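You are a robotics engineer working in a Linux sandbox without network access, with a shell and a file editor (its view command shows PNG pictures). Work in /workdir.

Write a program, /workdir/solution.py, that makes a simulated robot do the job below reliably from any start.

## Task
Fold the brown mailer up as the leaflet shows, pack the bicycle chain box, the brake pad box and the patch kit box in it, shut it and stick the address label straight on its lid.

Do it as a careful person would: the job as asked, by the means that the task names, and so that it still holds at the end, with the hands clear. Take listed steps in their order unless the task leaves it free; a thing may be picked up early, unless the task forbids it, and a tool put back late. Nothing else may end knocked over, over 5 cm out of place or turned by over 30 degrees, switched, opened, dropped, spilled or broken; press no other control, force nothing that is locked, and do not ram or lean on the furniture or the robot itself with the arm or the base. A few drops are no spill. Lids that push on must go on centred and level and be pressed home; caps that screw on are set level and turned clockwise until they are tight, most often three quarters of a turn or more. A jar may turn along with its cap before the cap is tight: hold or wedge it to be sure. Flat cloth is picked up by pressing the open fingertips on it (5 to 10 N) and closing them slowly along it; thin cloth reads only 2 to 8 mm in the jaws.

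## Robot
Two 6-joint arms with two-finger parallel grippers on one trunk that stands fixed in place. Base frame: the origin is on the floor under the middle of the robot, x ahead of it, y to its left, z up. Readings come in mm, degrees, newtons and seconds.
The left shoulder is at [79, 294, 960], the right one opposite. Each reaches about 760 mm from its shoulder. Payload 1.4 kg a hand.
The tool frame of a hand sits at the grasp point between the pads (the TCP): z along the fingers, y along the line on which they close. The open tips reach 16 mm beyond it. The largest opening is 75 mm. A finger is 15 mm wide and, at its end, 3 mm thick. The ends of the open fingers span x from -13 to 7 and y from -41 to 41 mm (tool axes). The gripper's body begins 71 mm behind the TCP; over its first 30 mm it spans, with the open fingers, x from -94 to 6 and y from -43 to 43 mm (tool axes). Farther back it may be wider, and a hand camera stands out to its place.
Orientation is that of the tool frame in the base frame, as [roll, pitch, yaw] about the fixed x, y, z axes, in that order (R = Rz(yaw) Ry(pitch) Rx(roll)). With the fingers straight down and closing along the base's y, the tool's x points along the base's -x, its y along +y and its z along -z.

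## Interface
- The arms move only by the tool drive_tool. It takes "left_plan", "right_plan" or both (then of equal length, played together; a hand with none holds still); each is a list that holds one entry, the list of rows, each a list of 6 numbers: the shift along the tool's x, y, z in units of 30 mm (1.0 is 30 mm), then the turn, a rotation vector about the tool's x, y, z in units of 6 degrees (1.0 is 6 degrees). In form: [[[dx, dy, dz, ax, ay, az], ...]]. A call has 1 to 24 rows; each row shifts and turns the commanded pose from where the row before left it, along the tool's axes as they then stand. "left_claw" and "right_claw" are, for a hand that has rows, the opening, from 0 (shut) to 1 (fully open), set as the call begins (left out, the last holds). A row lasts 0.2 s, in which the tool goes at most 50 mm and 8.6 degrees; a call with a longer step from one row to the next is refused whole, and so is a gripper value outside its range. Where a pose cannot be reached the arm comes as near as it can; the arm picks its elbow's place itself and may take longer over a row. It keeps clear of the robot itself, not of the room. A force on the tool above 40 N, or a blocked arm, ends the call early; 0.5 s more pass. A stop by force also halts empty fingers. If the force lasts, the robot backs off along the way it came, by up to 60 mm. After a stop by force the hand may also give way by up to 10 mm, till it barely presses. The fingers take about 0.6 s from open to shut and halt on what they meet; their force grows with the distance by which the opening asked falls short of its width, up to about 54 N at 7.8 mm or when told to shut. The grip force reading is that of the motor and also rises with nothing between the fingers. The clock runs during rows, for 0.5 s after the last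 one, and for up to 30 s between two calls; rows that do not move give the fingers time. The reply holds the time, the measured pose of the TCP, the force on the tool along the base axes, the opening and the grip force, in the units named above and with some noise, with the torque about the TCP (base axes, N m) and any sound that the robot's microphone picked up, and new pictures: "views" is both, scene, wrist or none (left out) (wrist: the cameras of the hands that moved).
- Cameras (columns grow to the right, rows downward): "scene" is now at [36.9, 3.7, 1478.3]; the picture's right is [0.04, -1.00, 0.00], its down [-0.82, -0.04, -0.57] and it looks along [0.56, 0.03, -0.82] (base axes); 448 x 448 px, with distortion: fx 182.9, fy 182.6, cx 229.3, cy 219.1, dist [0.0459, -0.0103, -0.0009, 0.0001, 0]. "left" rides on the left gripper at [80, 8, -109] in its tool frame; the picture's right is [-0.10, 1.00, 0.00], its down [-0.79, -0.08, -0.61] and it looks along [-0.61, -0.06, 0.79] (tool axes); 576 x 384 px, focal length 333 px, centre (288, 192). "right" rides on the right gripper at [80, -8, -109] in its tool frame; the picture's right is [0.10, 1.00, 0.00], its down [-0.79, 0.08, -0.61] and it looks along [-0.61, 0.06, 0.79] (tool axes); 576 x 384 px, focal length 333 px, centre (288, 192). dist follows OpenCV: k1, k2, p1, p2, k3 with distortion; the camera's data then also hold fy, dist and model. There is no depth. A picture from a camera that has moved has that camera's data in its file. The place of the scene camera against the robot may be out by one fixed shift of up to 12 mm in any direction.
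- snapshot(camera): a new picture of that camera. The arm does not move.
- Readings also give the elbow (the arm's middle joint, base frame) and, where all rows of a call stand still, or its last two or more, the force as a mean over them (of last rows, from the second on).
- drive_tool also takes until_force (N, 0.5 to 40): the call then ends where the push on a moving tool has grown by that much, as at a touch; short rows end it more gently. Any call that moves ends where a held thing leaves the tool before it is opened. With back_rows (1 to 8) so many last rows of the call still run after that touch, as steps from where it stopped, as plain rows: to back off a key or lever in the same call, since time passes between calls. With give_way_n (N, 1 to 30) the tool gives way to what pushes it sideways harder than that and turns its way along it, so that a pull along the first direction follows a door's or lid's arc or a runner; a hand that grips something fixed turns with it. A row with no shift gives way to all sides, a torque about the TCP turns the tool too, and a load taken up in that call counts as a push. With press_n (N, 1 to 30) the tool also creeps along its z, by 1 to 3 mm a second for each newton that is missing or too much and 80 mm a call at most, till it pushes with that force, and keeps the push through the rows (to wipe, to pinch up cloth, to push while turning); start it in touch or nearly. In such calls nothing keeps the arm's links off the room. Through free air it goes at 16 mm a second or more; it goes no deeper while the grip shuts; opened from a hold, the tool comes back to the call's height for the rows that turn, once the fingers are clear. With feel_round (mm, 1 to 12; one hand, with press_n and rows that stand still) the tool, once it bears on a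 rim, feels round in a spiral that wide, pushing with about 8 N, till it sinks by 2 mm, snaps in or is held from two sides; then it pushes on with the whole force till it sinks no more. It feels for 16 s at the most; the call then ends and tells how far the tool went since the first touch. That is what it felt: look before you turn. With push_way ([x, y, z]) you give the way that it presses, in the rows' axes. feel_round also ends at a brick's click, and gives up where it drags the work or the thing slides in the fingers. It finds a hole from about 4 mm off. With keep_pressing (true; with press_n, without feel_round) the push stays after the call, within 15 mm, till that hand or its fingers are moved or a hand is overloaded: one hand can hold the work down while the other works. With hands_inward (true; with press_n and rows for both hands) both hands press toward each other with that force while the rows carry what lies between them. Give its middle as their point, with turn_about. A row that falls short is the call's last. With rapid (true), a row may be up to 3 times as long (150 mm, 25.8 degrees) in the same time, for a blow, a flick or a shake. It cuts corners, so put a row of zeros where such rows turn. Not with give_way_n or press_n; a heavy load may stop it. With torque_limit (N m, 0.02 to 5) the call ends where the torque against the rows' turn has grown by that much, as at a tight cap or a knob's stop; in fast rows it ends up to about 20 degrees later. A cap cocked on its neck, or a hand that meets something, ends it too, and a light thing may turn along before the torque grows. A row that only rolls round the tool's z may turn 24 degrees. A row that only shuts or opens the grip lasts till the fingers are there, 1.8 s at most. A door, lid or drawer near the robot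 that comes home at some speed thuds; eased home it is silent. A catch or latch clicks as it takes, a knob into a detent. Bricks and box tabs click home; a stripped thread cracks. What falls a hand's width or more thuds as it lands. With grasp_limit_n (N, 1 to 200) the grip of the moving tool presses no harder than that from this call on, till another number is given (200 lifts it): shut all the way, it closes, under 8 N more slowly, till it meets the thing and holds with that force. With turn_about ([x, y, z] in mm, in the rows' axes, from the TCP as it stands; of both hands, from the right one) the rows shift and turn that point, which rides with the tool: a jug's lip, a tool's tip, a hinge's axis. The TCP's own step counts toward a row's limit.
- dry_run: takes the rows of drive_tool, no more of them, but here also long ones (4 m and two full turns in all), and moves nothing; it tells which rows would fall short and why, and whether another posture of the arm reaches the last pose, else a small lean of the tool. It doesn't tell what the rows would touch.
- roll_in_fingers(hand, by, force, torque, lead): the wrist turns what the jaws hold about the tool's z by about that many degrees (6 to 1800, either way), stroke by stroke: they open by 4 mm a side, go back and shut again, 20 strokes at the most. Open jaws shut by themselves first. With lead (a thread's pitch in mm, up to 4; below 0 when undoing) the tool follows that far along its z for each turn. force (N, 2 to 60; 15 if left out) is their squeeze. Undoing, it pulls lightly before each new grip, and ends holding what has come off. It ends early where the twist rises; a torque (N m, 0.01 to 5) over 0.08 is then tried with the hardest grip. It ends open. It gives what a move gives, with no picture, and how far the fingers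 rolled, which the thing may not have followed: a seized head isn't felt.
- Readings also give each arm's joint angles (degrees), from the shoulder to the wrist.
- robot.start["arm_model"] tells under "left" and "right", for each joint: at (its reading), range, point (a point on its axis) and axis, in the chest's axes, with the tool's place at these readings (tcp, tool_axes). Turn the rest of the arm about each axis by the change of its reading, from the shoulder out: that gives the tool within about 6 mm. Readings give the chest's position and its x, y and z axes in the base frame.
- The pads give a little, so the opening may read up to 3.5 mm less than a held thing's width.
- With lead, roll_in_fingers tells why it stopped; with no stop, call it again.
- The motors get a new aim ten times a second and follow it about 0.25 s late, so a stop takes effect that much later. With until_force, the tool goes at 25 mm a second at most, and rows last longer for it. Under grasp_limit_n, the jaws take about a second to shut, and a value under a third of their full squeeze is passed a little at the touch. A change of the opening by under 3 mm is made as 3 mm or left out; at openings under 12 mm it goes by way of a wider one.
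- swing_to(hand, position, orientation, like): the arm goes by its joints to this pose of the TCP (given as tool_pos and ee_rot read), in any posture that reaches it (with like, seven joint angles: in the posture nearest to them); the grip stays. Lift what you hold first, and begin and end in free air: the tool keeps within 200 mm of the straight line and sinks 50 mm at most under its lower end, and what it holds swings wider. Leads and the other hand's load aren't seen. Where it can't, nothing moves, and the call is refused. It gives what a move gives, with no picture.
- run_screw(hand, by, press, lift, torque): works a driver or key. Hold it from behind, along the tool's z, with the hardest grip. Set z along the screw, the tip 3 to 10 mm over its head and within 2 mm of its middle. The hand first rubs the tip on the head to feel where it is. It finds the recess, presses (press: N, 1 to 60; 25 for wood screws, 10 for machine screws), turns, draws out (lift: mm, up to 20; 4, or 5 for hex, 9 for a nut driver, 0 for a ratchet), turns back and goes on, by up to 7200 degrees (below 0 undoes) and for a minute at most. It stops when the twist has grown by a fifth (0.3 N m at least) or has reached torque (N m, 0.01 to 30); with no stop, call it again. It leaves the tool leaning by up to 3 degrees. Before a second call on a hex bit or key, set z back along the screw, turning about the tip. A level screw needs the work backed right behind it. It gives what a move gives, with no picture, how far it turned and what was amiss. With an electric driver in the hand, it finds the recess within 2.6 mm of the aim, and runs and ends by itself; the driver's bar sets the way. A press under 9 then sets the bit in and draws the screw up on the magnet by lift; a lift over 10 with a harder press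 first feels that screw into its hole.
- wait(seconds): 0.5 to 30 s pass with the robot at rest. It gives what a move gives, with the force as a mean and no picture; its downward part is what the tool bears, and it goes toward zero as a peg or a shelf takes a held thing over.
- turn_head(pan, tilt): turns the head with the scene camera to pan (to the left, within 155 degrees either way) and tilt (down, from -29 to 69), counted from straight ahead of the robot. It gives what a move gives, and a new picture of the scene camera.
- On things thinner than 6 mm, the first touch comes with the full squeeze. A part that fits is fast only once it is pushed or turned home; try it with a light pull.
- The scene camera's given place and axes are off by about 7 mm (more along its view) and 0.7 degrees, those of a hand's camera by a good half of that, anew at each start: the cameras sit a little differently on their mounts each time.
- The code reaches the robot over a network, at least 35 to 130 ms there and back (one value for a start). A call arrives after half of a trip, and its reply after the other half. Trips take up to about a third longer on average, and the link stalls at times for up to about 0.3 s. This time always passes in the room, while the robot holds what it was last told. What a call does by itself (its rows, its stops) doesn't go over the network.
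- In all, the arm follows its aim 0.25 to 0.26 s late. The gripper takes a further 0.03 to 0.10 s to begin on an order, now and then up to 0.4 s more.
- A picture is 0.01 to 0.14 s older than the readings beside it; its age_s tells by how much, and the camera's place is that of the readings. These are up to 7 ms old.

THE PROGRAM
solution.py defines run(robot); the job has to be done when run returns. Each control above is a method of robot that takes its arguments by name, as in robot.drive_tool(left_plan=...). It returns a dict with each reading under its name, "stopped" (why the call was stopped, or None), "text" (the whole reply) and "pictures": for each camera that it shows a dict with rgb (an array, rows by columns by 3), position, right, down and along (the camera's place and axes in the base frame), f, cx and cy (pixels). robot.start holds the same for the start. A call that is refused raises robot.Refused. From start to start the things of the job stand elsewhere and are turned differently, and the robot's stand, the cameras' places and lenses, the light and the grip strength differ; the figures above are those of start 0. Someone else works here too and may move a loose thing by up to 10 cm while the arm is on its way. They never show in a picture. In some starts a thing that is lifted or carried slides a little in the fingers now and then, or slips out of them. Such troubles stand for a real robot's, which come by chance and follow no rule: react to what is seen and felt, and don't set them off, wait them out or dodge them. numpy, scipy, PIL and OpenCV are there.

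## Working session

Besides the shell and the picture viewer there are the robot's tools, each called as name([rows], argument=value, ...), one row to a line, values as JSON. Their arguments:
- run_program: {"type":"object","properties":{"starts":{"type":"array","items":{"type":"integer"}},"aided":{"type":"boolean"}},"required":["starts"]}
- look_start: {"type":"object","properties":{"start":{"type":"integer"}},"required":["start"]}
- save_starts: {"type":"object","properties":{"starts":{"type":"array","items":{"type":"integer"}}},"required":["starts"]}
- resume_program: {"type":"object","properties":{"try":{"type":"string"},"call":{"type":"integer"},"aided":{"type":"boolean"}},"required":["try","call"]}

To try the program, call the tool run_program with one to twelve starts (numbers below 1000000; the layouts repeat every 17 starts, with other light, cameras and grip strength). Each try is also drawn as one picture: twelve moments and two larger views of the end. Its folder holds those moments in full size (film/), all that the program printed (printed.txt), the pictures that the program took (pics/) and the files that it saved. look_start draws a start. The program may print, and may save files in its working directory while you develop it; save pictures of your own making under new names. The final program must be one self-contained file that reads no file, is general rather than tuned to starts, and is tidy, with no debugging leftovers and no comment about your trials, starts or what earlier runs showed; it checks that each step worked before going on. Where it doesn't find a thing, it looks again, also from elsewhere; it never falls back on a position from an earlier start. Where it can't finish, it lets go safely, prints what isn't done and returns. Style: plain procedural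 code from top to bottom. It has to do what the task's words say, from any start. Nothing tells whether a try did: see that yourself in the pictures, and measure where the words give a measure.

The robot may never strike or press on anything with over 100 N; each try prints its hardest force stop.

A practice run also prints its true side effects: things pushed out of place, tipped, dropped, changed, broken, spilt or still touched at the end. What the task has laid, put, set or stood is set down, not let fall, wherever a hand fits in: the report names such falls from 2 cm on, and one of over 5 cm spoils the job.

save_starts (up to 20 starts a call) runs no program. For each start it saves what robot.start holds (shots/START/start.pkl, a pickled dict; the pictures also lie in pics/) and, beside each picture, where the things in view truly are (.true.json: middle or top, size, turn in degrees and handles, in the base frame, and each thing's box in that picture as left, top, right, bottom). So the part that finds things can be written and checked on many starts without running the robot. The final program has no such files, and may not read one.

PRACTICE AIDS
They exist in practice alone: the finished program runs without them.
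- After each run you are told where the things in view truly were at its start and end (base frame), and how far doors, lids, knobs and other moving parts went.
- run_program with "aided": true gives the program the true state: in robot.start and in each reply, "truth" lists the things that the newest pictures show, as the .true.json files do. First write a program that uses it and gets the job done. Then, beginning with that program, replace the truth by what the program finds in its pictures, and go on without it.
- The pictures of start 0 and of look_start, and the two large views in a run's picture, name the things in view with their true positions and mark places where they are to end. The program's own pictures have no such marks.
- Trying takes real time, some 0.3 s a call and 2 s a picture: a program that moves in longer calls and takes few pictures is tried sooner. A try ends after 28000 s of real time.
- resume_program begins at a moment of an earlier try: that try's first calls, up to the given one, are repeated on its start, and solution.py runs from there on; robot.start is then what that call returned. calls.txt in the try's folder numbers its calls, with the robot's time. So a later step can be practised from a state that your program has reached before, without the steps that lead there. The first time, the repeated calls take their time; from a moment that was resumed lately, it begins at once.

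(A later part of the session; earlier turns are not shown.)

run_program(starts=[16], aided=true)

```text
start 16: the program ran to its end; ended at 6 s after 14 calls; force stops 0; side effects: none; picture: runs/003_start16/film.png
truly, at the start (base frame, mm): brown mailer middle [437.0, 65.0, 751.0], turned -80.0 degrees; bicycle chain box middle [420.0, 349.0, 760.0], turned 0.0 degrees; brown mailer inside top [441.0, 66.0, 753.0], turned -80.0 degrees; brake pad box middle [551.0, 368.0, 759.0], turned -85.0 degrees; patch kit box middle [367.0, -165.0, 760.0], turned -62.0 degrees; address label middle [537.0, -157.0, 826.0], turned -111.0 degrees; paint shaker start button middle [433.0, 670.0, 910.0], slid to -0.0 (shut 0.0, open 3.0); shaker hood middle [511.0, 740.0, 1065.0], turned to -0.0 degrees (shut 0.0, open 100.0); brown mailer left inner wall middle [407.0, 239.0, 751.0], turned to -0.0 degrees (shut 90.0, open 0.0); shaker carriage middle [540.0, 740.0, 971.0], slid to 0.0 (shut -12.0, open 12.0); brown mailer left wall top middle [412.0, 210.0, 751.0], turned to -0.0 degrees (shut 90.0, open 0.0); brown mailer right inner wall middle [466.0, -109.0, 751.0], turned to -0.0 degrees (shut 90.0, open 0.0); brown mailer left front ear middle [345.0, 157.0, 751.0], turned to -0.0 degrees (shut 90.0, open 0.0); label feeder middle [586.0, -176.0, 787.0], turned -111.0 degrees; brown mailer left outer wall middle [418.0, 179.0, 751.0], turned to -0.0 degrees (shut 90.0, open 0.0); brown mailer right front ear middle [380.0, -52.0, 751.0], turned to -0.0 degrees (shut 90.0, open 0.0)
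truly, at the end (base frame, mm): brown mailer middle [437.0, 65.0, 751.0], turned -80.0 degrees; bicycle chain box middle [420.0, 349.0, 760.0], turned 0.0 degrees; brown mailer inside top [441.0, 66.0, 753.0], turned -80.0 degrees; brake pad box middle [551.0, 368.0, 759.0], turned -85.0 degrees; patch kit box middle [367.0, -165.0, 760.0], turned -62.0 degrees; address label middle [537.0, -157.0, 826.0], turned -111.0 degrees; brown mailer left front ear middle [345.0, 157.0, 751.0], turned to -0.0 degrees (shut 90.0, open 0.0); brown mailer left outer wall middle [418.0, 179.0, 751.0], turned to -0.0 degrees (shut 90.0, open 0.0); brown mailer left wall top middle [412.0, 210.0, 751.0], turned to -0.0 degrees (shut 90.0, open 0.0); brown mailer left inner wall middle [407.0, 239.0, 751.0], turned to -0.0 degrees (shut 90.0, open 0.0); brown mailer front wall middle [362.0, 52.0, 751.0], turned to 0.0 degrees (shut 90.0, open 0.0); brown mailer left back ear middle [493.0, 182.0, 751.0], turned to 0.0 degrees (shut 90.0, open 0.0); brown mailer back wall middle [512.0, 78.0, 751.0], turned to -0.0 degrees (shut 90.0, open 0.0); brown mailer left lid wing middle [570.0, 186.0, 751.0], turned to 0.0 degrees (shut 90.0, open 0.0); brown mailer right front ear middle [380.0, -52.0, 751.0], turned to -0.0 degrees (shut 90.0, open 0.0); brown mailer lid middle [586.0, 90.0, 751.0], turned to -0.0 degrees (shut 90.0, open 0.0)
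truly, parts that move: paint shaker start button slides from 0 (shut) to 3 (open) mm: -0 at the start, -0 to -0 on the way, -0 at the end; shaker hood turns from 0 (shut) to 100 (open) degrees: -0 at the start, -0 to -0 on the way, -0 at the end; brown mailer left inner wall turns from 90 (shut) to 0 (open) degrees: -0 at the start, -0 to -0 on the way, -0 at the end; shaker carriage slides from -12 (shut) to 12 (open) mm: 0 at the start, 0 to 0 on the way, 0 at the end; brown mailer left wall top turns from 90 (shut) to 0 (open) degrees: -0 at the start, -0 to -0 on the way, -0 at the end; brown mailer right inner wall turns from 90 (shut) to 0 (open) degrees: -0 at the start, -0 to -0 on the way, -0 at the end; brown mailer left front ear turns from 90 (shut) to 0 (open) degrees: -0 at the start, -0 to -0 on the way, -0 at the end; brown mailer left outer wall turns from 90 (shut) to 0 (open) degrees: -0 at the start, -0 to -0 on the way, -0 at the end
0, 18.0], 'yaw': -85.0, 'tilt': 0, 'foot_top_z': [750.0, 768.0]}, {'name': 'patch kit box', 'centre': [367.0, -165.0, 760.0], 'size': [75.0, 38.0, 20.0], 'yaw': -62.0, 'tilt': 0, 'foot_top_z': [750.0, 770.0]}, {'name': 'address label', 'centre': [537.0, -157.0, 826.0], 'size': [85.0, 60.0, 0.0], 'yaw': -111.0, 'tilt': 0, 'foot_top_z': [825.0, 826.0]}, {'name': 'brown mailer left front ear', 'centre': [345.0, 157.0, 751.0], 'handles': [[346.0, 173.0, 751.0]], 'moves': 'turns', 'axis': [0.99, 0.17, 0.0], 'pivot': [346.0, 136.0, 751.0], 'now': -0.0, 'shut_open': [90.0, 0.0]}, {'name': 'brown mailer left outer wall', 'centre': [418.0, 179.0, 751.0], 'moves': 'turns', 'axis': [0.99, 0.17, 0.0], 'pivot': [422.0, 152.0, 751.0], 'now': -0.0, 'shut_open': [90.0, 0.0]}, {'name': 'brown mailer left wall top', 'centre': [412.0, 210.0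, 751.0], 'moves': 'turns', 'axis': [0.99, 0.17, 0.0], 'pivot': [413.0, 206.0, 751.0], 'now': -0.0, 'shut_open': [90.0, 0.0]}, {'name': 'brown mailer left inner wall', 'centre': [407.0, 239.0, 751.0], 'handles': [[404.0, 258.0, 751.0]], 'moves': 'turns', 'axis': [0.99, 0.17, 0.0], 'pivot': [412.0, 213.0, 751.0], 'now': -0.0, 'shut_open': [90.0, 0.0]}, {'name': 'brown mailer front wall', 'centre': [362.0, 52.0, 751.0], 'moves': 'turns', 'axis': [-0.17, 0.99, 0.0], 'pivot': [388.0, 57.0, 751.0], 'now': 0.0, 'shut_open': [90.0, 0.0]}, {'name': 'brown mailer left back ear', 'centre': [493.0, 182.0, 751.0], 'handles': [[487.0, 197.0, 751.0]], 'moves': 'turns', 'axis': [0.99, 0.17, 0.0], 'pivot': [499.0, 161.0, 751.0], 'now': 0.0, 'shut_open': [90.0, 0.0]}, {'name': 'brown mailer back wall', 'centre': [512.0, 78.0, 751.0], 'moves': 'turns', 'axis': [0.17, -0.99, 0.0], 'pivot': [485.0, 73.0, 751.0], 'now': -0.0, 'shut_open': [90.0, 0.0]}, {'name': 'brown mailer left lid wing', 'centre': [570.0, 186.0, 751.0], 'handles': [[577.0, 205.0, 751.0]], 'moves': 'turns', 'axis': [0.99, 0.17, 0.0], 'pivot': [572.0, 166.0, 751.0], 'now': 0.0, 'shut_open': [90.0, 0.0]}, {'name': 'brown mailer right front ear', 'centre': [380.0, -52.0, 751.0], 'handles': [[387.0, -67.0, 751.0]], 'moves': 'turns', 'axis': [-0.99, -0.17, 0.0], 'pivot': [375.0, -32.0, 751.0], 'now': -0.0, 'shut_open': [90.0, 0.0]}, {'name': 'brown mailer lid', 'centre': [586.0, 90.0, 751.0], 'moves': 'turns', 'axis': [0.17, -0.99, 0.0], 'pivot': [539.0, 82.0, 751.0], 'now': -0.0, 'shut_open': [90.0, 0.0]}]
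refused it found no way there; nothing moved
refused it found no way there; nothing moved
```

```bash
cd /workdir/runs/003_start16; ls . pics film; cat calls.txt; cut -c1-300 printed.txt | grep -v "^right_\|^chest" | head -70
```

```text
.:
calls.txt
film
film.png
pics
printed.txt
solution.py

film:
00_0s.png
01_0s.png
02_0s.png
03_1s.png
04_1s.png
05_1s.png
06_1s.png
07_1s.png
08_1s.png
09_6s.png
10_6s.png
11_6s.png

pics:
000_left.json
000_left.png
000_right.json
000_right.png
000_scene.json
000_scene.png
001_scene.json
001_scene.png
003_left.json
003_left.png
007_left.json
007_left.png
012_left.json
012_left.png
1 1.3 s turn_head
2 3.0 s swing_to
3 3.1 s snapshot
4 4.3 s swing_to
5 4.4 s snapshot
6 5.8 s swing_to
7 5.9 s snapshot
['Refused', 'start']
[{'name': 'brown mailer', 'centre': [437.0, 65.0, 751.0], 'size': [176.0, 98.0, 3.0], 'yaw': -80.0, 'tilt': 0, 'foot_top_z': [750.0, 753.0]}, {'name': 'bicycle chain box', 'centre': [420.0, 349.0, 760.0], 'size': [95.0, 45.0, 20.0], 'yaw': 0.0, 'tilt': 0, 'foot_top_z': [750.0, 770.0]}, {'name': 'bro
time: 3.0
left_tool_pos: [517.1, 56.9, 1000.6]
left_ee_rot: [-179.9, 34.9, 179.4]
left_wrist_force: [-5.2, 2.7, -3.0]
left_ft_torque: [-0.1, -0.01, -0.04]
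left_width: 75.0
left_gripper_force: 0.0
left_joint angles: [31.3, 37.8, 0.0, 52.9, 58.3, 106.9, 26.0]
left_elbow: [215.0, 204.9, 1169.0]
head pan, tilt: [9.9, 44.9]
refused it found no way there; nothing moved
refused it found no way there; nothing moved
time: 4.3
left_tool_pos: [619.4, 135.0, 872.7]
left_ee_rot: [179.4, 34.2, -179.8]
left_wrist_force: [1.7, -0.5, 1.1]
left_ft_torque: [0.06, 0.05, 0.07]
left_width: 75.0
left_gripper_force: 0.0
left_joint angles: [18.4, 55.5, 0.0, 51.0, 40.9, 100.9, 15.6]
left_elbow: [285.0, 225.0, 1109.0]
head pan, tilt: [9.9, 44.9]
refused it found no way there; nothing moved
refused it found no way there; nothing moved
refused it found no way there; nothing moved
[378.9, 162.0, 860.4] [179.8, -20.4, -179.9] [18.3, 49.4, 0.0, 68.3, 81.7, 83.8, 17.3]
[{'name': 'brown mailer', 'centre': [437.0, 65.0, 751.0], 'size': [176.0, 98.0, 3.0], 'yaw': -80.0, 'tilt': 0, 'foot_top_z': [750.0, 753.0]}, {'name': 'bicycle chain box', 'centre': [420.0, 349.0, 760.0], 'size': [95.0, 45.0, 20.0], 'yaw': 0.0, 'tilt': 0, 'foot_top_z': [750.0, 770.0]}, {'name': 'bro
refused it found no way there; nothing moved
refused it found no way there; nothing moved
```

View /workdir/runs/003_start16/film.png

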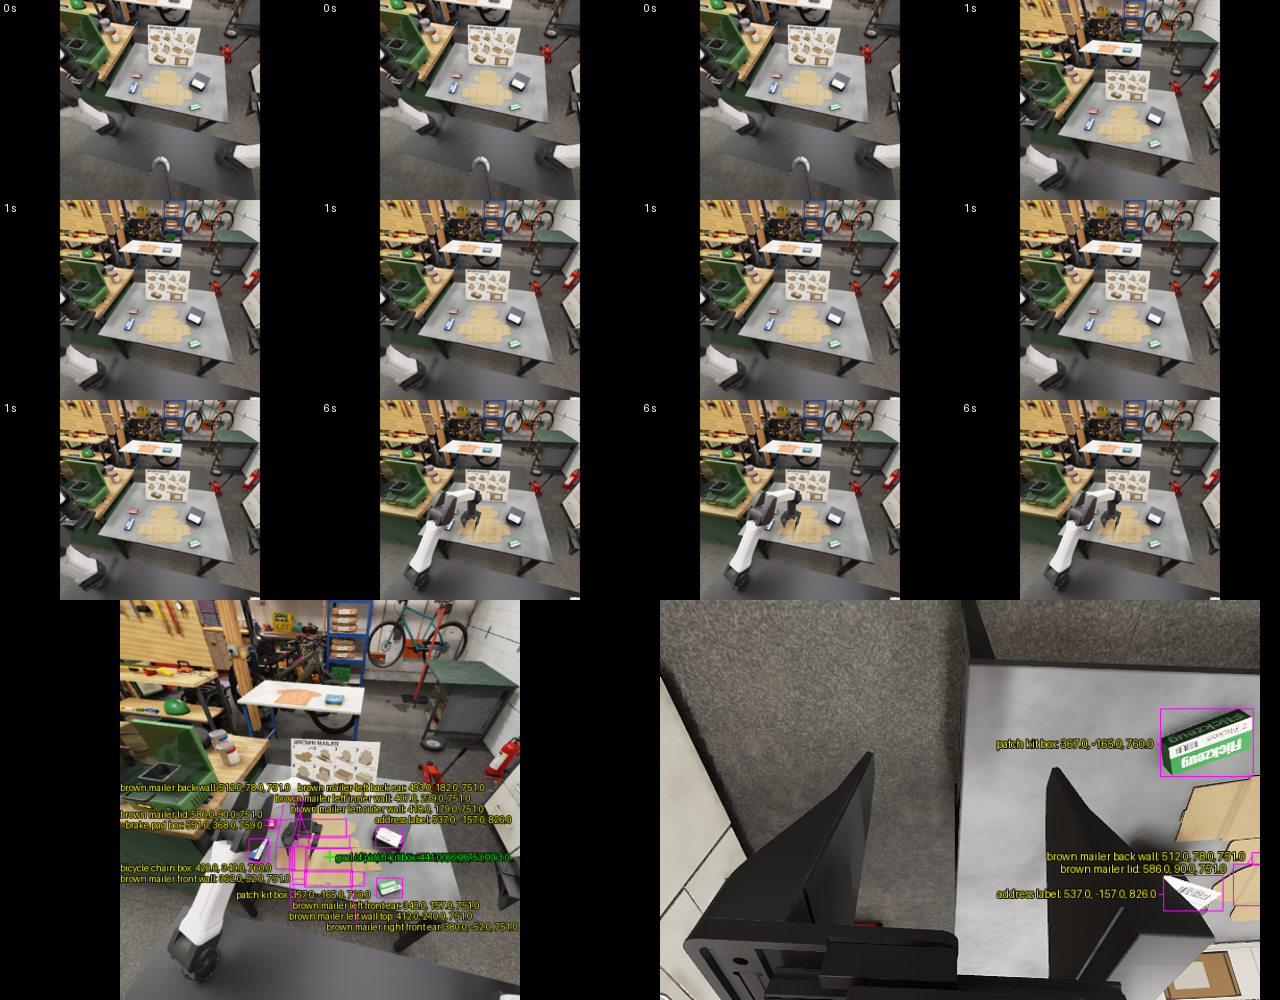

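```bash
cd /workdir/runs/003_start16/pics; python3 -c "
import cv2,numpy as np
a=[cv2.resize(cv2.imread(f)[::-1,::-1],None,fx=2,fy=2,interpolation=cv2.INTER_CUBIC) for f in ['003_left.png','007_left.png']]
cv2.imwrite('/workdir/tmp/a.png',np.vstack(a))"
```

```text
(no output)
```

View /workdir/tmp/a.png

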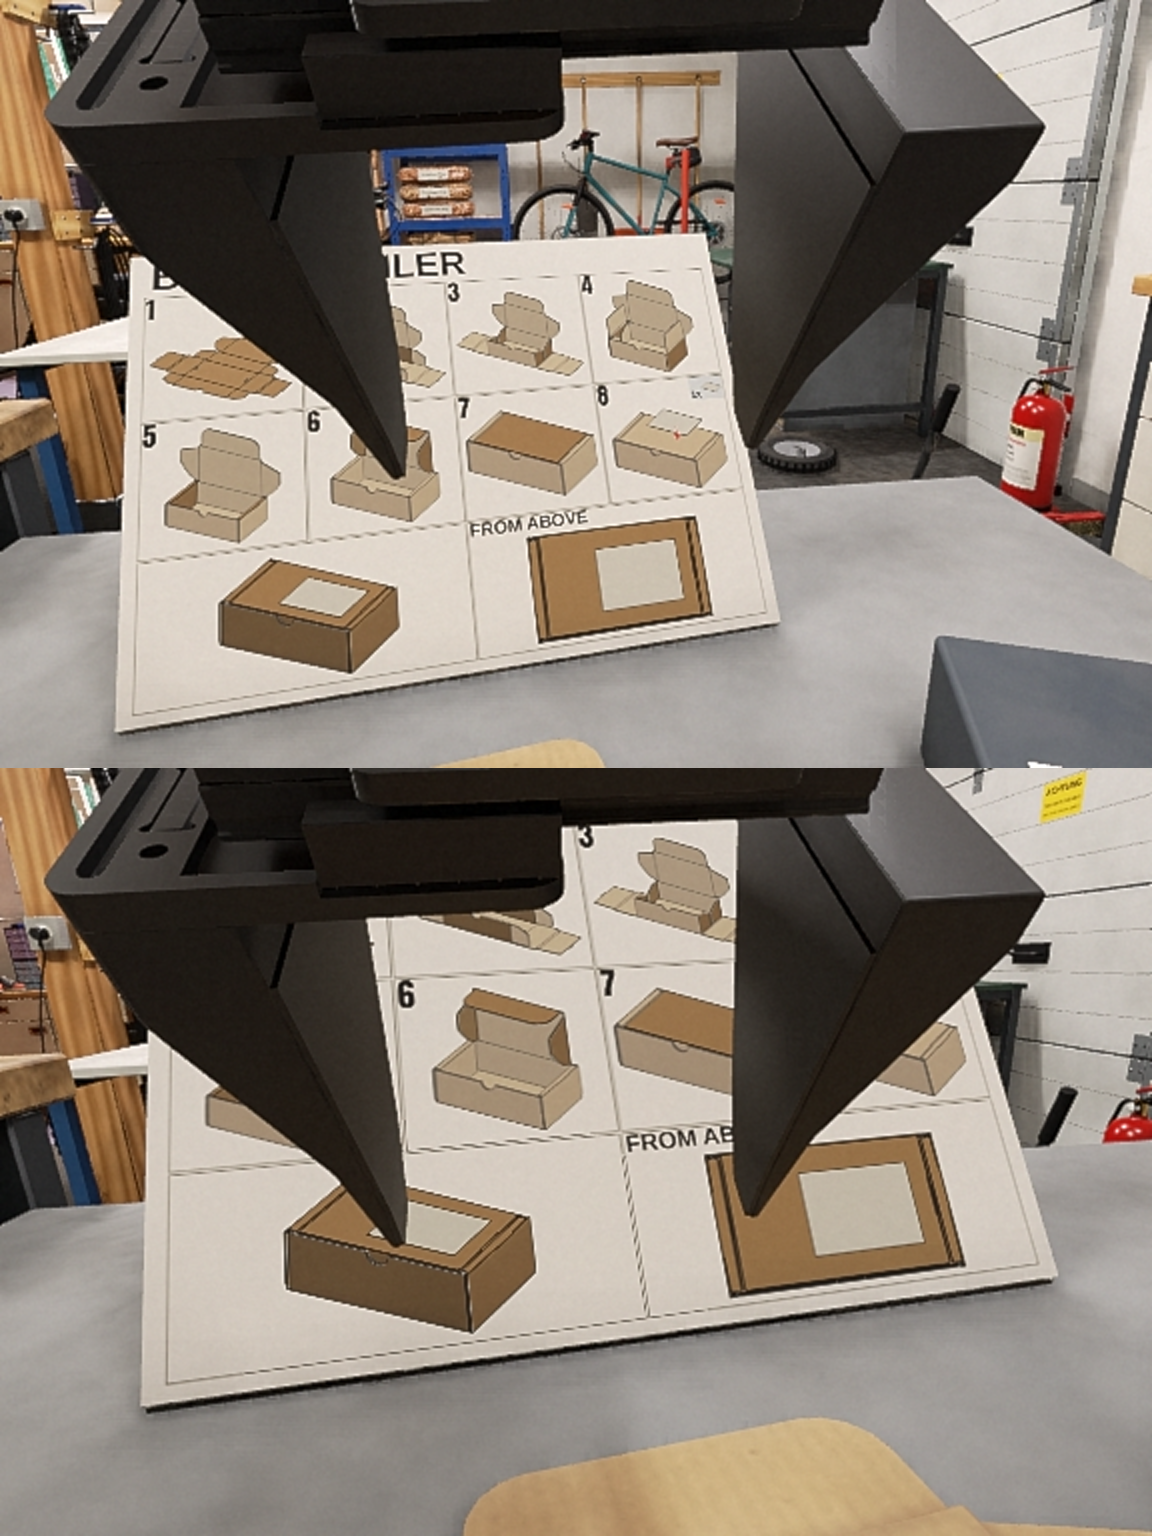

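```bash
cd /workdir; pip list 2>/dev/null | head -30; mkdir -p dev; cat > dev/kin.py <<'E'
import numpy as np,pickle
from scipy.spatial.transform import Rotation as Rot
np.set_printoptions(precision=2,suppress=True,linewidth=150)
def zero_model(m):
    at=np.radians(m['at']); P=np.array(m['point'],float); A=np.array(m['axis'],float)
    tcp=np.array(m['tcp'],float); T=np.array(m['tool_axes'],float).T
    for i in range(7):
        if np.linalg.norm(A[i])==0: continue
        R=Rot.from_rotvec(-at[i]*A[i]/np.linalg.norm(A[i])).as_matrix()
        for j in range(i+1,7):
            P[j]=P[i]+R@(P[j]-P[i]); A[j]=R@A[j]
        tcp=P[i]+R@(tcp-P[i]); T=R@T
    return P,A,tcp,T
if __name__=='__main__':
  for s in (0,3):
    d=pickle.load(open(f'/workdir/shots/{s}/start.pkl','rb'))
    for h in('left','right'):
        P,A,tcp,T=zero_model(d['arm_model'][h]); print(h); print(np.hstack([P,A])); print(tcp,T.ravel())
E
python3 dev/kin.py
```

```text
left
[[ 60.   300.   -40.9    0.     0.    -1.  ]
 [ 80.05 299.97  -0.     0.     1.     0.  ]
 [ 80.05 299.97  -0.     0.     0.     0.  ]
 [ 79.97 299.96 263.97   0.     1.    -0.  ]
 [ 19.95 299.96 509.03   0.     1.    -0.  ]
 [-19.51 299.97 583.06  -1.     0.     0.  ]
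 [ 19.95 264.69 583.06   0.     1.     0.  ]]
[ 63.99 133.7  583.09] [ 1.  0. -0. -0. -0. -1. -0.  1. -0.]
right
[[  60.   -300.    -40.9     0.      0.      1.  ]
 [  80.   -299.95   -0.      0.      1.      0.  ]
 [  80.   -299.95   -0.      0.      0.      0.  ]
 [  79.99 -299.97  263.98    0.      1.     -0.  ]
 [  19.95 -299.94  509.      0.      1.     -0.  ]
 [ -19.56 -299.99  583.      1.     -0.      0.  ]
 [  19.94 -264.7   583.      0.      1.     -0.  ]]
[  63.92 -133.72  583.05] [ 1.  0.  0. -0. -0.  1.  0. -1. -0.]
left
[[ 60.   300.   -40.9    0.     0.    -1.  ]
 [ 80.01 300.01   0.    -0.     1.     0.  ]
 [ 80.01 300.01   0.     0.     0.     0.  ]
 [ 80.02 299.97 264.01  -0.     1.     0.  ]
 [ 20.06 299.92 508.96  -0.     1.     0.  ]
 [-19.51 300.   582.9   -1.    -0.    -0.  ]
 [ 19.99 264.64 582.86  -0.     1.    -0.  ]]
[ 64.06 133.65 582.82] [ 1. -0.  0.  0.  0. -1.  0.  1.  0.]
right
[[  60.   -300.    -40.9     0.      0.      1.  ]
 [  79.98 -300.03    0.      0.      1.      0.  ]
 [  79.98 -300.03    0.      0.      0.      0.  ]
 [  80.02 -299.99  263.99    0.      1.      0.  ]
 [  20.03 -299.99  509.03    0.      1.      0.  ]
 [ -19.43 -299.95  583.09    1.     -0.     -0.  ]
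 [  20.05 -264.7   583.11    0.      1.     -0.  ]]
[  64.15 -133.72  583.09] [ 1. -0.  0. -0. -0.  1. -0. -1. -0.]
```

```bash
cd /workdir; cat > dev/base.py <<'E'
import numpy as np, pickle, cv2
from scipy.spatial.transform import Rotation as Rot
from scipy.optimize import least_squares
np.set_printoptions(precision=1, suppress=True, linewidth=160)
def rx(a): return Rot.from_euler('x', a, degrees=True).as_matrix()
def ry(a): return Rot.from_euler('y', a, degrees=True).as_matrix()
def rz(a): return Rot.from_euler('z', a, degrees=True).as_matrix()
def eul(R): return Rot.from_matrix(R).as_euler('xyz', degrees=True).tolist()
def mat(e): return Rot.from_euler('xyz', e, degrees=True).as_matrix()
DOWN = np.diag([-1., 1, -1])
KP = {'left': np.array([[60,300,919],[80,300,960],[80,300,1224],[20,300,1469],[20,300,1543],[20,300,1543.]]),
      'right': np.array([[60,-300,919],[80,-300,960],[80,-300,1224],[20,-300,1469],[20,-300,1543],[20,-300,1543.]])}
KA = {'left': np.array([[0,0,-1],[0,1,0],[0,1,0],[0,1,0],[-1,0,0],[0,1,0.]]),
      'right': np.array([[0,0,1],[0,1,0],[0,1,0],[0,1,0],[1,0,0],[0,1,0.]])}
KT = {'left': (np.array([64,133.7,1543.]), np.array([[1,0,0],[0,0,-1],[0,1,0.]])),
      'right': (np.array([64,-133.7,1543.]), np.array([[1,0,0],[0,0,1],[0,-1,0.]]))}
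QLO = np.array([-148,-88,2,-88,2,-118.]); QHI = np.array([173,118,175,88,178,118.])
def rod(a, t):
    K = np.array([[0,-a[2],a[1]],[a[2],0,-a[0]],[-a[1],a[0],0]])
    return np.eye(3)+np.sin(t)*K+(1-np.cos(t))*K@K
def fk(h, q, full=False):
    R = np.eye(3); t = np.zeros(3); P=[]; A=[]
    for i in range(6):
        p = R@KP[h][i]+t; a = R@KA[h][i]; P.append(p); A.append(a)
        M = rod(a, np.radians(q[i])); R = M@R; t = M@(t-p)+p
    if full: return R@KT[h][0]+t, R@KT[h][1], np.array(P), np.array(A)
    return R@KT[h][0]+t, R@KT[h][1]
def ik(h, p, R):
    """Closed form, elbow up.  Returns joint angles (deg) or None."""
    s = 1 if h == 'left' else -1
    w = np.asarray(p, float) - 166.3*R[:, 2] - 44*R[:, 0]
    d = w - np.array([60, 300*s, 960]); az = np.arctan2(d[1], d[0]); r = np.hypot(d[0], d[1]) - 20
    Z = rod([0, 0, 1.], -az); z = Z@R[:, 2]
    q6 = np.arccos(np.clip(-s*z[1], -1, 1)); ph = np.arctan2(z[0], z[2]) % (2*np.pi)
    if ph > 1.6*np.pi: ph -= 2*np.pi
    r -= 74*np.sin(ph); hz = d[2] - 74*np.cos(ph)
    l1 = 264; l2 = np.hypot(60, 245); D = np.hypot(r, hz); c = (D*D-l1*l1-l2*l2)/(2*l1*l2)
    if abs(c) > 1: return None
    e = np.arccos(c); q2 = np.arctan2(r, hz) - np.arctan2(l2*np.sin(e), l1+l2*np.cos(e)); q4 = e + np.arctan2(60, 245)
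    q = np.degrees([-s*az, q2, q4, ph-q2-q4, q6, 0])
    R0 = fk(h, q)[1]; M = R0.T@R
    q[5] = np.degrees(np.arctan2(M[1, 0], M[0, 0]))*(-s)
    return q
def margin(h, p, R):
    q = ik(h, p, R)
    return -99 if q is None else float(np.min(np.minimum(q-QLO, QHI-q)))
def q6(r, h): return np.delete(np.array(r[h+'_joint angles'], float), 2)
E
cat > tmp/t.py <<'E'
import sys; sys.path.insert(0,'/workdir/dev')
from base import *
for s in (0,3,7):
    d=pickle.load(open(f'/workdir/shots/{s}/start.pkl','rb'))
    for h in('left','right'):
        q=q6(d,h); p,R=fk(h,q); print(p,d[h+'_tool_pos'],np.array(eul(R)),d[h+'_ee_rot'],q,ik(h,p,R))
q=np.array([20,30,70,20,130,50.])
for h in('left','right'): print(ik(h,*fk(h,q)))
print('reach, fingers down, left arm, y=0; margin')
for z in (770,850,950):
  print(z,[ (x,round(margin('left',[x,0,z],DOWN))) for x in range(250,650,50)])
E
python3 tmp/t.py
```

```text
[347.7 190.2 964.8] [347.5, 189.8, 964.5] [ 179.6    0.  -179.9] [179.6, 0.0, -179.9] [18.5 17.1 88.3 74.7 90.4 18.6] [18.5 17.1 88.3 74.7 90.4 18.6]
[320.2 -91.3 964.6] [320.2, -91.4, 964.4] [ 179.6   -0.1 -179.8] [179.6, -0.2, -179.9] [34.3 21.4 82.6 75.9 89.6 34.1] [34.3 21.4 82.6 75.9 89.6 34.1]
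[219.1 509.7 964.9] [219.2, 509.6, 965.0] [ 179.2   -0.  -179.8] [179.1, 0.0, -179.8] [-45.6   3.9 104.   71.5  90.6 -45.4] [-45.6   3.9 104.   71.5  90.6 -45.4]
[ 292.8 -410.4  960.9] [292.8, -410.6, 960.9] [-179.3   -0.4  180. ] [-179.3, -0.4, 179.9] [-21.3   5.9 102.8  71.4  90.8 -21.3] [-21.3   5.9 102.8  71.4  90.8 -21.3]
[266.2  63.4 965.4] [266.3, 63.4, 965.1] [179.9   0.1 179.9] [179.8, 0.1, 179.9] [43.5 15.9 89.7 74.4 90.2 43.4] [43.5 15.9 89.7 74.4 90.2 43.4]
[ 341.7 -196.5  964.5] [342.0, -196.3, 964.5] [ 179.8   -0.3 -179.9] [179.7, -0.3, -179.9] [17.5 15.5 90.5 74.2 89.7 17.4] [17.5 15.5 90.5 74.2 89.7 17.4]
[ 20.  30.  70.  20. 130.  50.]
[ 20.  30.  70.  20. 130.  50.]
reach, fingers down, left arm, y=0; margin
770 [(250, 50), (300, 45), (350, 39), (400, 31), (450, 15), (500, -99), (550, -99), (600, -99)]
850 [(250, 35), (300, 31), (350, 25), (400, 17), (450, -99), (500, -99), (550, -99), (600, -99)]
950 [(250, 14), (300, 10), (350, 3), (400, -99), (450, -99), (500, -99), (550, -99), (600, -99)]
```

```bash
cd /workdir; cat > dev/log.py <<'E'
class Log:
    """Development only: records every call and its reply."""
    def __init__(s, robot):
        s.r = robot; s.log = [('start', {}, robot.start)]; s.start = robot.start; s.Refused = robot.Refused
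    def __getattr__(s, n):
        f = getattr(s.r, n)
        def g(**k):
            r = f(**k); s.log.append((n, k, r)); return r
        return g
    def save(s):
        pickle.dump(s.log, open('log.pkl', 'wb'))
def run(robot):
    L = Log(robot)
    try: main(L)
    except Exception:
        import traceback; print(traceback.format_exc()[-900:])
    finally: L.save()
E
cat > dev/e1.py <<'E'
def main(robot):
    out=open('out.txt','w')
    def P(*a): print(*a,file=out,flush=True)
    def sw(h,p,R):
        q=ik(h,p,R)
        try:
            r=robot.swing_to(hand=h,position=list(map(float,p)),orientation=eul(R)); P('sw',h,p,np.array(eul(R)),r[h+'_tool_pos'],r[h+'_ee_rot'],q); return r
        except robot.Refused as e: P('refused',h,p,q,e)
    Z=[[[0]*6]]
    sw('left',[380,100,930],DOWN)
    for i in range(3):
        r=robot.drive_tool(left_plan=Z); P(r['time'],r['left_tool_pos'],r['left_ee_rot'],r['left_wrist_force'])
    P(r['text'])
    for ax in range(3):
      for s in (1,-1):
        for i in range(4):
            row=[0]*6; row[ax]=s*0.1
            r=robot.drive_tool(left_plan=[[row]]); P(ax,s,r['time'],r['left_tool_pos'],r['left_ee_rot'],r['left_wrist_force'])
    robot.snapshot(camera='left')
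    r=robot.drive_tool(left_plan=[[[0]*6]*3],left_claw=0,views='wrist'); P(r['text'])
    for p,t in [([400,65,920],-5),([470,90,900],0),([540,100,900],15),([400,170,860],-10),([460,170,860],-5),([540,170,860],5),([400,-20,860],0),([580,140,850],20),([640,130,930],50),([640,220,930],50)]:
        if sw('left',p,ry(-t)@DOWN): robot.snapshot(camera='left')
    # the left hand seen by the right camera
    sw('left',[420,60,880],DOWN)
    for p,R in [([380,-40,900],rz(90)@ry(-50)@DOWN),([330,-30,900],rz(60)@ry(-50)@DOWN),([470,-40,900],rz(100)@ry(-50)@DOWN)]:
        if sw('right',np.array(p)-[0,40,-40],R): robot.drive_tool(right_plan=[[[0]*6]*3],right_claw=1); robot.snapshot(camera='right')
    robot.drive_tool(left_plan=[[[0]*6]*3],left_claw=1);robot.snapshot(camera='right')
    sw('left',[420,60,880],rz(-90)@DOWN);robot.snapshot(camera='right')
    robot.drive_tool(left_plan=[[[0]*6]*3],left_claw=0);robot.snapshot(camera='right')
E
cat dev/base.py dev/e1.py dev/log.py > solution.py
```

```text
(no output)
```

run_program(starts=[16])

```text
start 16: the program ran to its end; ended at 52 s after 66 calls; force stops 0; side effects: none; picture: runs/004_start16/film.png
truly, at the start (base frame, mm): brown mailer middle [437.0, 65.0, 751.0], turned -80.0 degrees; bicycle chain box middle [420.0, 349.0, 760.0], turned 0.0 degrees; brown mailer inside top [441.0, 66.0, 753.0], turned -80.0 degrees; brake pad box middle [551.0, 368.0, 759.0], turned -85.0 degrees; patch kit box middle [367.0, -165.0, 760.0], turned -62.0 degrees; address label middle [537.0, -157.0, 826.0], turned -111.0 degrees; paint shaker start button middle [433.0, 670.0, 910.0], slid to -0.0 (shut 0.0, open 3.0); shaker hood middle [511.0, 740.0, 1065.0], turned to -0.0 degrees (shut 0.0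, open 100.0); brown mailer left inner wall middle [407.0, 239.0, 751.0], turned to -0.0 degrees (shut 90.0, open 0.0); shaker carriage middle [540.0, 740.0, 971.0], slid to 0.0 (shut -12.0, open 12.0); brown mailer left wall top middle [412.0, 210.0, 751.0], turned to -0.0 degrees (shut 90.0, open 0.0); brown mailer right inner wall middle [466.0, -109.0, 751.0], turned to -0.0 degrees (shut 90.0, open 0.0); brown mailer left front ear middle [345.0, 157.0, 751.0], turned to -0.0 degrees (shut 90.0, open 0.0); label feeder middle [586.0, -176.0, 787.0], turned -111.0 degrees; brown mailer left outer wall middle [418.0, 179.0, 751.0], turned to -0.0 degrees (shut 90.0, open 0.0); brown mailer right front ear middle [380.0, -52.0, 751.0], turned to -0.0 degrees (shut 90.0, open 0.0)
truly, at the end (base frame, mm): brown mailer middle [437.0, 65.0, 751.0], turned -80.0 degrees; bicycle chain box middle [420.0, 349.0, 760.0], turned 0.0 degrees; brown mailer inside top [441.0, 66.0, 753.0], turned -80.0 degrees; brake pad box middle [551.0, 368.0, 759.0], turned -85.0 degrees; patch kit box middle [367.0, -165.0, 760.0], turned -62.0 degrees; address label middle [537.0, -157.0, 826.0], turned -111.0 degrees; brown mailer front wall middle [362.0, 52.0, 751.0], turned to 0.0 degrees (shut 90.0, open 0.0); brown mailer back wall middle [512.0, 78.0, 751.0], turned to -0.0 degrees (shut 90.0, open 0.0); brown mailer right outer wall middle [456.0, -49.0, 751.0], turned to -0.0 degrees (shut 90.0, open 0.0); brown mailer right front ear middle [380.0, -52.0, 751.0], turned to -0.0 degrees (shut 90.0, open 0.0); brown mailer left outer wall middle [418.0, 179.0, 751.0], turned to -0.0 degrees (shut 90.0, open 0.0); brown mailer left front ear middle [345.0, 157.0, 751.0], turned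 to -0.0 degrees (shut 90.0, open 0.0); brown mailer right back ear middle [528.0, -27.0, 751.0], turned to 0.0 degrees (shut 90.0, open 0.0); brown mailer right wall top middle [461.0, -80.0, 751.0], turned to -0.0 degrees (shut 90.0, open 0.0); brown mailer right inner wall middle [466.0, -109.0, 751.0], turned to -0.0 degrees (shut 90.0, open 0.0); brown mailer left back ear middle [493.0, 182.0, 751.0], turned to 0.0 degrees (shut 90.0, open 0.0)
truly, parts that move: paint shaker start button slides from 0 (shut) to 3 (open) mm: -0 at the start, -0 to -0 on the way, -0 at the end; shaker hood turns from 0 (shut) to 100 (open) degrees: -0 at the start, -0 to -0 on the way, -0 at the end; brown mailer left inner wall turns from 90 (shut) to 0 (open) degrees: -0 at the start, -0 to -0 on the way, -0 at the end; shaker carriage slides from -12 (shut) to 12 (open) mm: 0 at the start, 0 to 0 on the way, 0 at the end; brown mailer left wall top turns from 90 (shut) to 0 (open) degrees: -0 at the start, -0 to -0 on the way, -0 at the end; brown mailer right inner wall turns from 90 (shut) to 0 (open) degrees: -0 at the start, -0 to -0 on the way, -0 at the end; brown mailer left front ear turns from 90 (shut) to 0 (open) degrees: -0 at the start, -0 to -0 on the way, -0 at the end; brown mailer left outer wall turns from 90 (shut) to 0 (open) degrees: -0 at the start, -0 to -0 on the way, -0 at the end
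```

```bash
cd /workdir/runs/004_start16; ls . pics | tr '\n' ' '; cat printed.txt; grep -v "^right_\|^chest\|^head" out.txt; cat > /workdir/dev/sheet.py <<'E'
import sys,cv2,numpy as np,glob,os
def sheet(fs,out,cols=3,scale=0.75,flip=True):
    ims=[]
    for f in fs:
        im=cv2.imread(f)
        if 'scene' in f: im=cv2.resize(im[100:300,80:380],(576,384),interpolation=cv2.INTER_CUBIC)
        elif flip: im=im[::-1,::-1]
        im=cv2.resize(im,None,fx=scale,fy=scale,interpolation=cv2.INTER_AREA if scale<1 else cv2.INTER_CUBIC).copy()
        cv2.putText(im,os.path.basename(f)[:-4],(5,20),0,0.6,(0,255,255),2); ims.append(im)
    while len(ims)%cols: ims.append(ims[0]*0)
    cv2.imwrite(out,np.vstack([np.hstack(ims[i:i+cols]) for i in range(0,len(ims),cols)]))
if __name__=='__main__':
    d=sys.argv[1]; fs=sorted(glob.glob(d+'/pics/*.png'))[3:]
    if len(sys.argv)>2: fs=eval('fs['+sys.argv[2]+']')
    sheet(fs,'/workdir/tmp/a.png',int(sys.argv[3]) if len(sys.argv)>3 else 3,float(sys.argv[4]) if len(sys.argv)>4 else 0.75); print(len(fs))
E
python3 /workdir/dev/sheet.py . : 4 0.6
```

```text
.: calls.txt film film.png log.pkl out.txt pics printed.txt solution.py  pics: 000_left.json 000_left.png 000_right.json 000_right.png 000_scene.json 000_scene.png 033_left.json 033_left.png 034_left.json 034_left.png 036_left.json 036_left.png 038_left.json 038_left.png 041_left.json 041_left.png 043_left.json 043_left.png 045_left.json 045_left.png 047_left.json 047_left.png 050_left.json 050_left.png 052_left.json 052_left.png 054_left.json 054_left.png 056_left.json 056_left.png 061_right.json 061_right.png 064_right.json 064_right.png 068_right.json 068_right.png 070_right.json 070_right.png 072_right.json 072_right.png 075_right.json 075_right.png sw left [380, 100, 930]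 [180.   0. 180.] [379.5, 97.0, 931.0] [-179.5, 0.6, 179.8] [28.8 32.9 73.5 73.7 90.  28.8]
2.4 [378.6, 97.6, 931.3] [-179.5, 0.5, 179.7] [-1.7, 0.8, -0.5]
3.2 [378.7, 97.6, 931.3] [-179.5, 0.5, 179.8] [-1.3, 0.6, -0.2]
4.0 [378.7, 97.6, 931.3] [-179.5, 0.5, 179.8] [-0.5, 0.9, -1.2]
time: 4.0
left_tool_pos: [378.7, 97.6, 931.3]
left_ee_rot: [-179.5, 0.5, 179.8]
left_wrist_force: [-0.5, 0.9, -1.2]
left_mean force: [-1.92, 0.63, -0.24]
left_ft_torque: [-0.04, 0.01, -0.01]
left_width: 75.0
left_gripper_force: 0.1
left_joint angles: [29.1, 32.2, 0.0, 74.1, 73.0, 89.8, 28.9]
left_elbow: [199.9, 222.1, 1183.0]
left joints allow a turn about the tool's z of: [150.0, -90.0]
0 1 4.8 [376.9, 98.2, 929.7] [-179.7, 0.1, 179.9] [1.0, -0.6, -0.1]
0 1 5.8 [373.4, 100.2, 927.4] [180.0, -0.5, -179.9] [-2.3, 1.2, -1.4]
0 1 6.7 [371.1, 100.0, 928.1] [180.0, -0.4, 180.0] [1.6, -1.3, 0.8]
0 1 7.5 [368.3, 100.8, 928.8] [180.0, -0.4, 180.0] [3.9, -2.8, 0.6]
0 -1 8.3 [368.8, 100.3, 929.1] [-179.9, -0.3, -180.0] [-1.5, 1.3, -0.6]
0 -1 9.1 [373.3, 99.4, 931.7] [-179.6, 0.3, -179.9] [-1.2, 0.8, -0.9]
0 -1 9.9 [375.6, 98.8, 931.8] [-179.7, 0.2, -179.9] [-1.3, 1.5, 0.5]
0 -1 10.7 [378.9, 98.6, 931.4] [-179.7, 0.2, -179.9] [-3.3, 1.2, -1.1]
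1 1 11.6 [380.3, 100.9, 931.8] [-179.6, 0.3, -179.9] [2.9, -2.7, 0.2]
1 1 12.4 [378.9, 104.4, 928.8] [180.0, -0.3, 180.0] [-1.6, 0.9, -0.9]
1 1 13.2 [379.0, 106.9, 928.1] [180.0, -0.3, -179.9] [1.0, -1.9, 0.0]
1 1 14.0 [379.3, 110.4, 927.9] [180.0, -0.4, -179.9] [2.6, -1.4, 0.1]
1 -1 14.8 [377.9, 108.9, 928.0] [179.9, -0.5, 179.9] [-0.3, 1.3, -0.8]
1 -1 15.7 [378.9, 106.9, 929.4] [-179.9, -0.2, 180.0] [-4.3, 3.0, -1.6]
1 -1 16.4 [379.8, 103.2, 931.5] [-179.6, 0.3, 179.9] [1.6, -0.2, 1.0]
1 -1 17.2 [380.1, 99.5, 931.1] [-179.7, 0.2, 179.9] [0.4, -0.7, -0.5]
2 1 18.1 [380.6, 99.9, 930.1] [-179.6, 0.4, 179.9] [0.6, 0.4, 1.1]
2 1 18.9 [380.2, 100.1, 927.6] [-179.6, 0.3, 179.9] [-0.1, 0.6, -0.2]
2 1 19.7 [380.1, 99.8, 924.4] [-179.6, 0.3, 179.9] [0.1, 0.7, 0.6]
2 1 20.5 [380.2, 99.8, 921.5] [-179.7, 0.3, 179.9] [0.3, 0.2, 0.4]
2 -1 21.3 [380.4, 99.4, 921.5] [-179.7, 0.1, 179.9] [-2.8, 2.3, -2.0]
2 -1 22.1 [380.6, 99.6, 924.0] [-179.7, 0.1, 179.9] [-0.7, 1.5, -0.3]
2 -1 22.9 [379.8, 99.8, 925.6] [-179.8, -0.1, 179.9] [0.1, -0.8, 0.3]
2 -1 23.8 [379.8, 100.7, 927.9] [-179.9, -0.1, -180.0] [1.0, 0.0, -0.1]
time: 25.5
left_tool_pos: [381.0, 100.8, 929.3]
left_ee_rot: [-179.8, -0.1, -179.9]
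left_wrist_force: [-1.1, 0.5, 0.4]
left_mean force: [-0.76, 0.68, -0.51]
left_ft_torque: [-0.01, -0.02, -0.01]
left_width: 0.0
left_gripper_force: 35.9
left_joint angles: [28.6, 32.9, 0.0, 73.6, 73.4, 89.8, 28.7]
left_elbow: [204.0, 221.9, 1182.0]
left joints allow a turn about the tool's z of: [150.0, -90.0]
sw left [400, 65, 920] [180.  -5. 180.] [399.8, 67.1, 921.4] [179.7, -4.8, 180.0] [30.5 48.1 51.2 85.  87.5 30.4]
sw left [470, 90, 900] [180.   0. 180.] [467.5, 90.2, 901.7] [-179.9, -0.2, 180.0] [24.8 63.1 26.7 90.2 90.  24.8]
sw left [540, 100, 900] [180.  15. 180.] [535.2, 99.0, 900.7] [180.0, 14.0, 179.7] [22.6 66.4 19.3 80.4 95.7 21.9]
sw left [400, 170, 860] [180. -10. 180.] [404.0, 168.5, 860.2] [-179.7, -8.4, 179.9] [17.5 43.1 75.3 71.2 87.  17.3]
sw left [460, 170, 860] [180.  -5. 180.] [461.0, 167.7, 862.9] [-179.8, -4.6, -179.9] [15.8 53.2 55.7 75.9 88.6 15.8]
sw left [540, 170, 860] [180.   5. 180.] [531.7, 169.7, 857.6] [179.9, 3.7, -179.8] None
sw left [400, -20, 860] [180.   0. 180.] [400.1, -27.6, 859.3] [-178.8, 1.3, 179.2] [39.8 59.6 42.6 77.8 90.  39.8]
sw left [580, 140, 850] [180.  20. 180.] [584.3, 152.8, 849.9] [-180.0, 20.0, -178.5] [17.6 61.9 40.3 58.6 95.9 16.6]
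sw left [640, 130, 930] [180.  50. 180.] [641.0, 129.9, 927.0] [-179.7, 49.6, -179.6] [ 19.5  44.3  66.2  21.2 104.8  12.8]
sw left [640, 220, 930] [180.  50. 180.] [640.8, 223.8, 926.6] [179.7, 49.5, -179.4] [ 9.4 38.3 76.6 15.5 97.2  6.1]
sw left [420, 60, 880] [180.   0. 180.] [417.9, 57.7, 881.6] [-179.9, -0.1, 179.7] [30.7 48.6 58.4 73.  90.  30.7]
sw right [380 -80 940] [180.  50. -90.] [382.1, -79.7, 943.3] [-179.1, 50.1, -89.4] [ 20.7  11.2 108.8  37.2  44.2 -59.6]
sw right [330 -70 940] [-180.   50. -120.] [331.0, -70.2, 939.6] [179.5, 49.8, -120.5] [ 33.2 -10.2 134.5   8.9  69.8 -18. ]
sw right [470 -80 940] [180.  50. -80.] [469.2, -80.5, 941.1] [180.0, 49.7, -80.2] [ 16.   38.2  68.6  66.1  40.4 -80.7]
sw left [420, 60, 880] [-180.    0.   90.] [420.1, 61.0, 877.1] [-179.5, -0.2, 90.2] [ 38.3  45.3  64.3  70.4  90.  -51.7]
18
```

View /workdir/tmp/a.png

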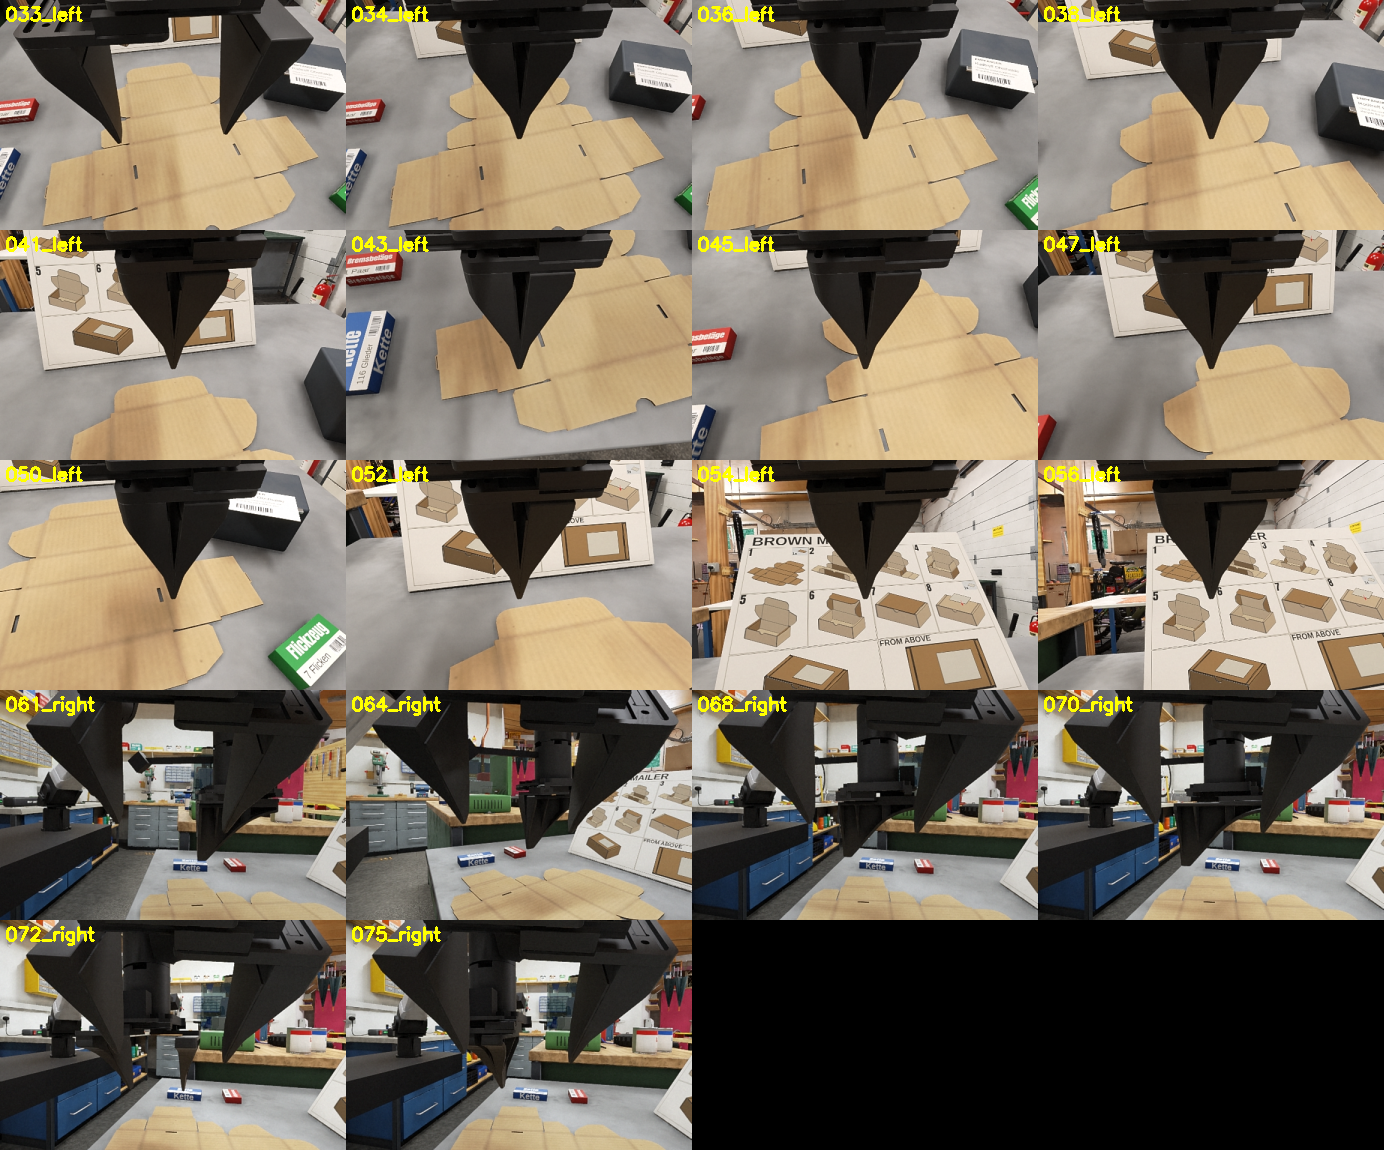

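```bash
cd /workdir/runs/004_start16/pics; python3 -c "
import cv2,numpy as np
def L(f,x0,y0,x1,y1,s,g=0.5):
    im=cv2.imread(f)[::-1,::-1][y0:y1,x0:x1]
    im=(255*(im/255.)**g).astype(np.uint8)
    return cv2.resize(im,None,fx=s,fy=s,interpolation=cv2.INTER_CUBIC)
a=[L('061_right.png',190,70,470,300,2.4),L('068_right.png',170,70,450,300,2.4)]
b=[L('072_right.png',110,70,390,300,2.4),L('075_right.png',110,70,390,300,2.4)]
cv2.imwrite('/workdir/tmp/a.png',np.vstack([np.hstack(a),np.hstack(b)]))
a=[L('034_left.png',0,100,576,384,2.4,1),L('043_left.png',0,60,576,384,2.4,1)]
cv2.imwrite('/workdir/tmp/b.png',np.vstack(a))
"
```

```text
(no output)
```

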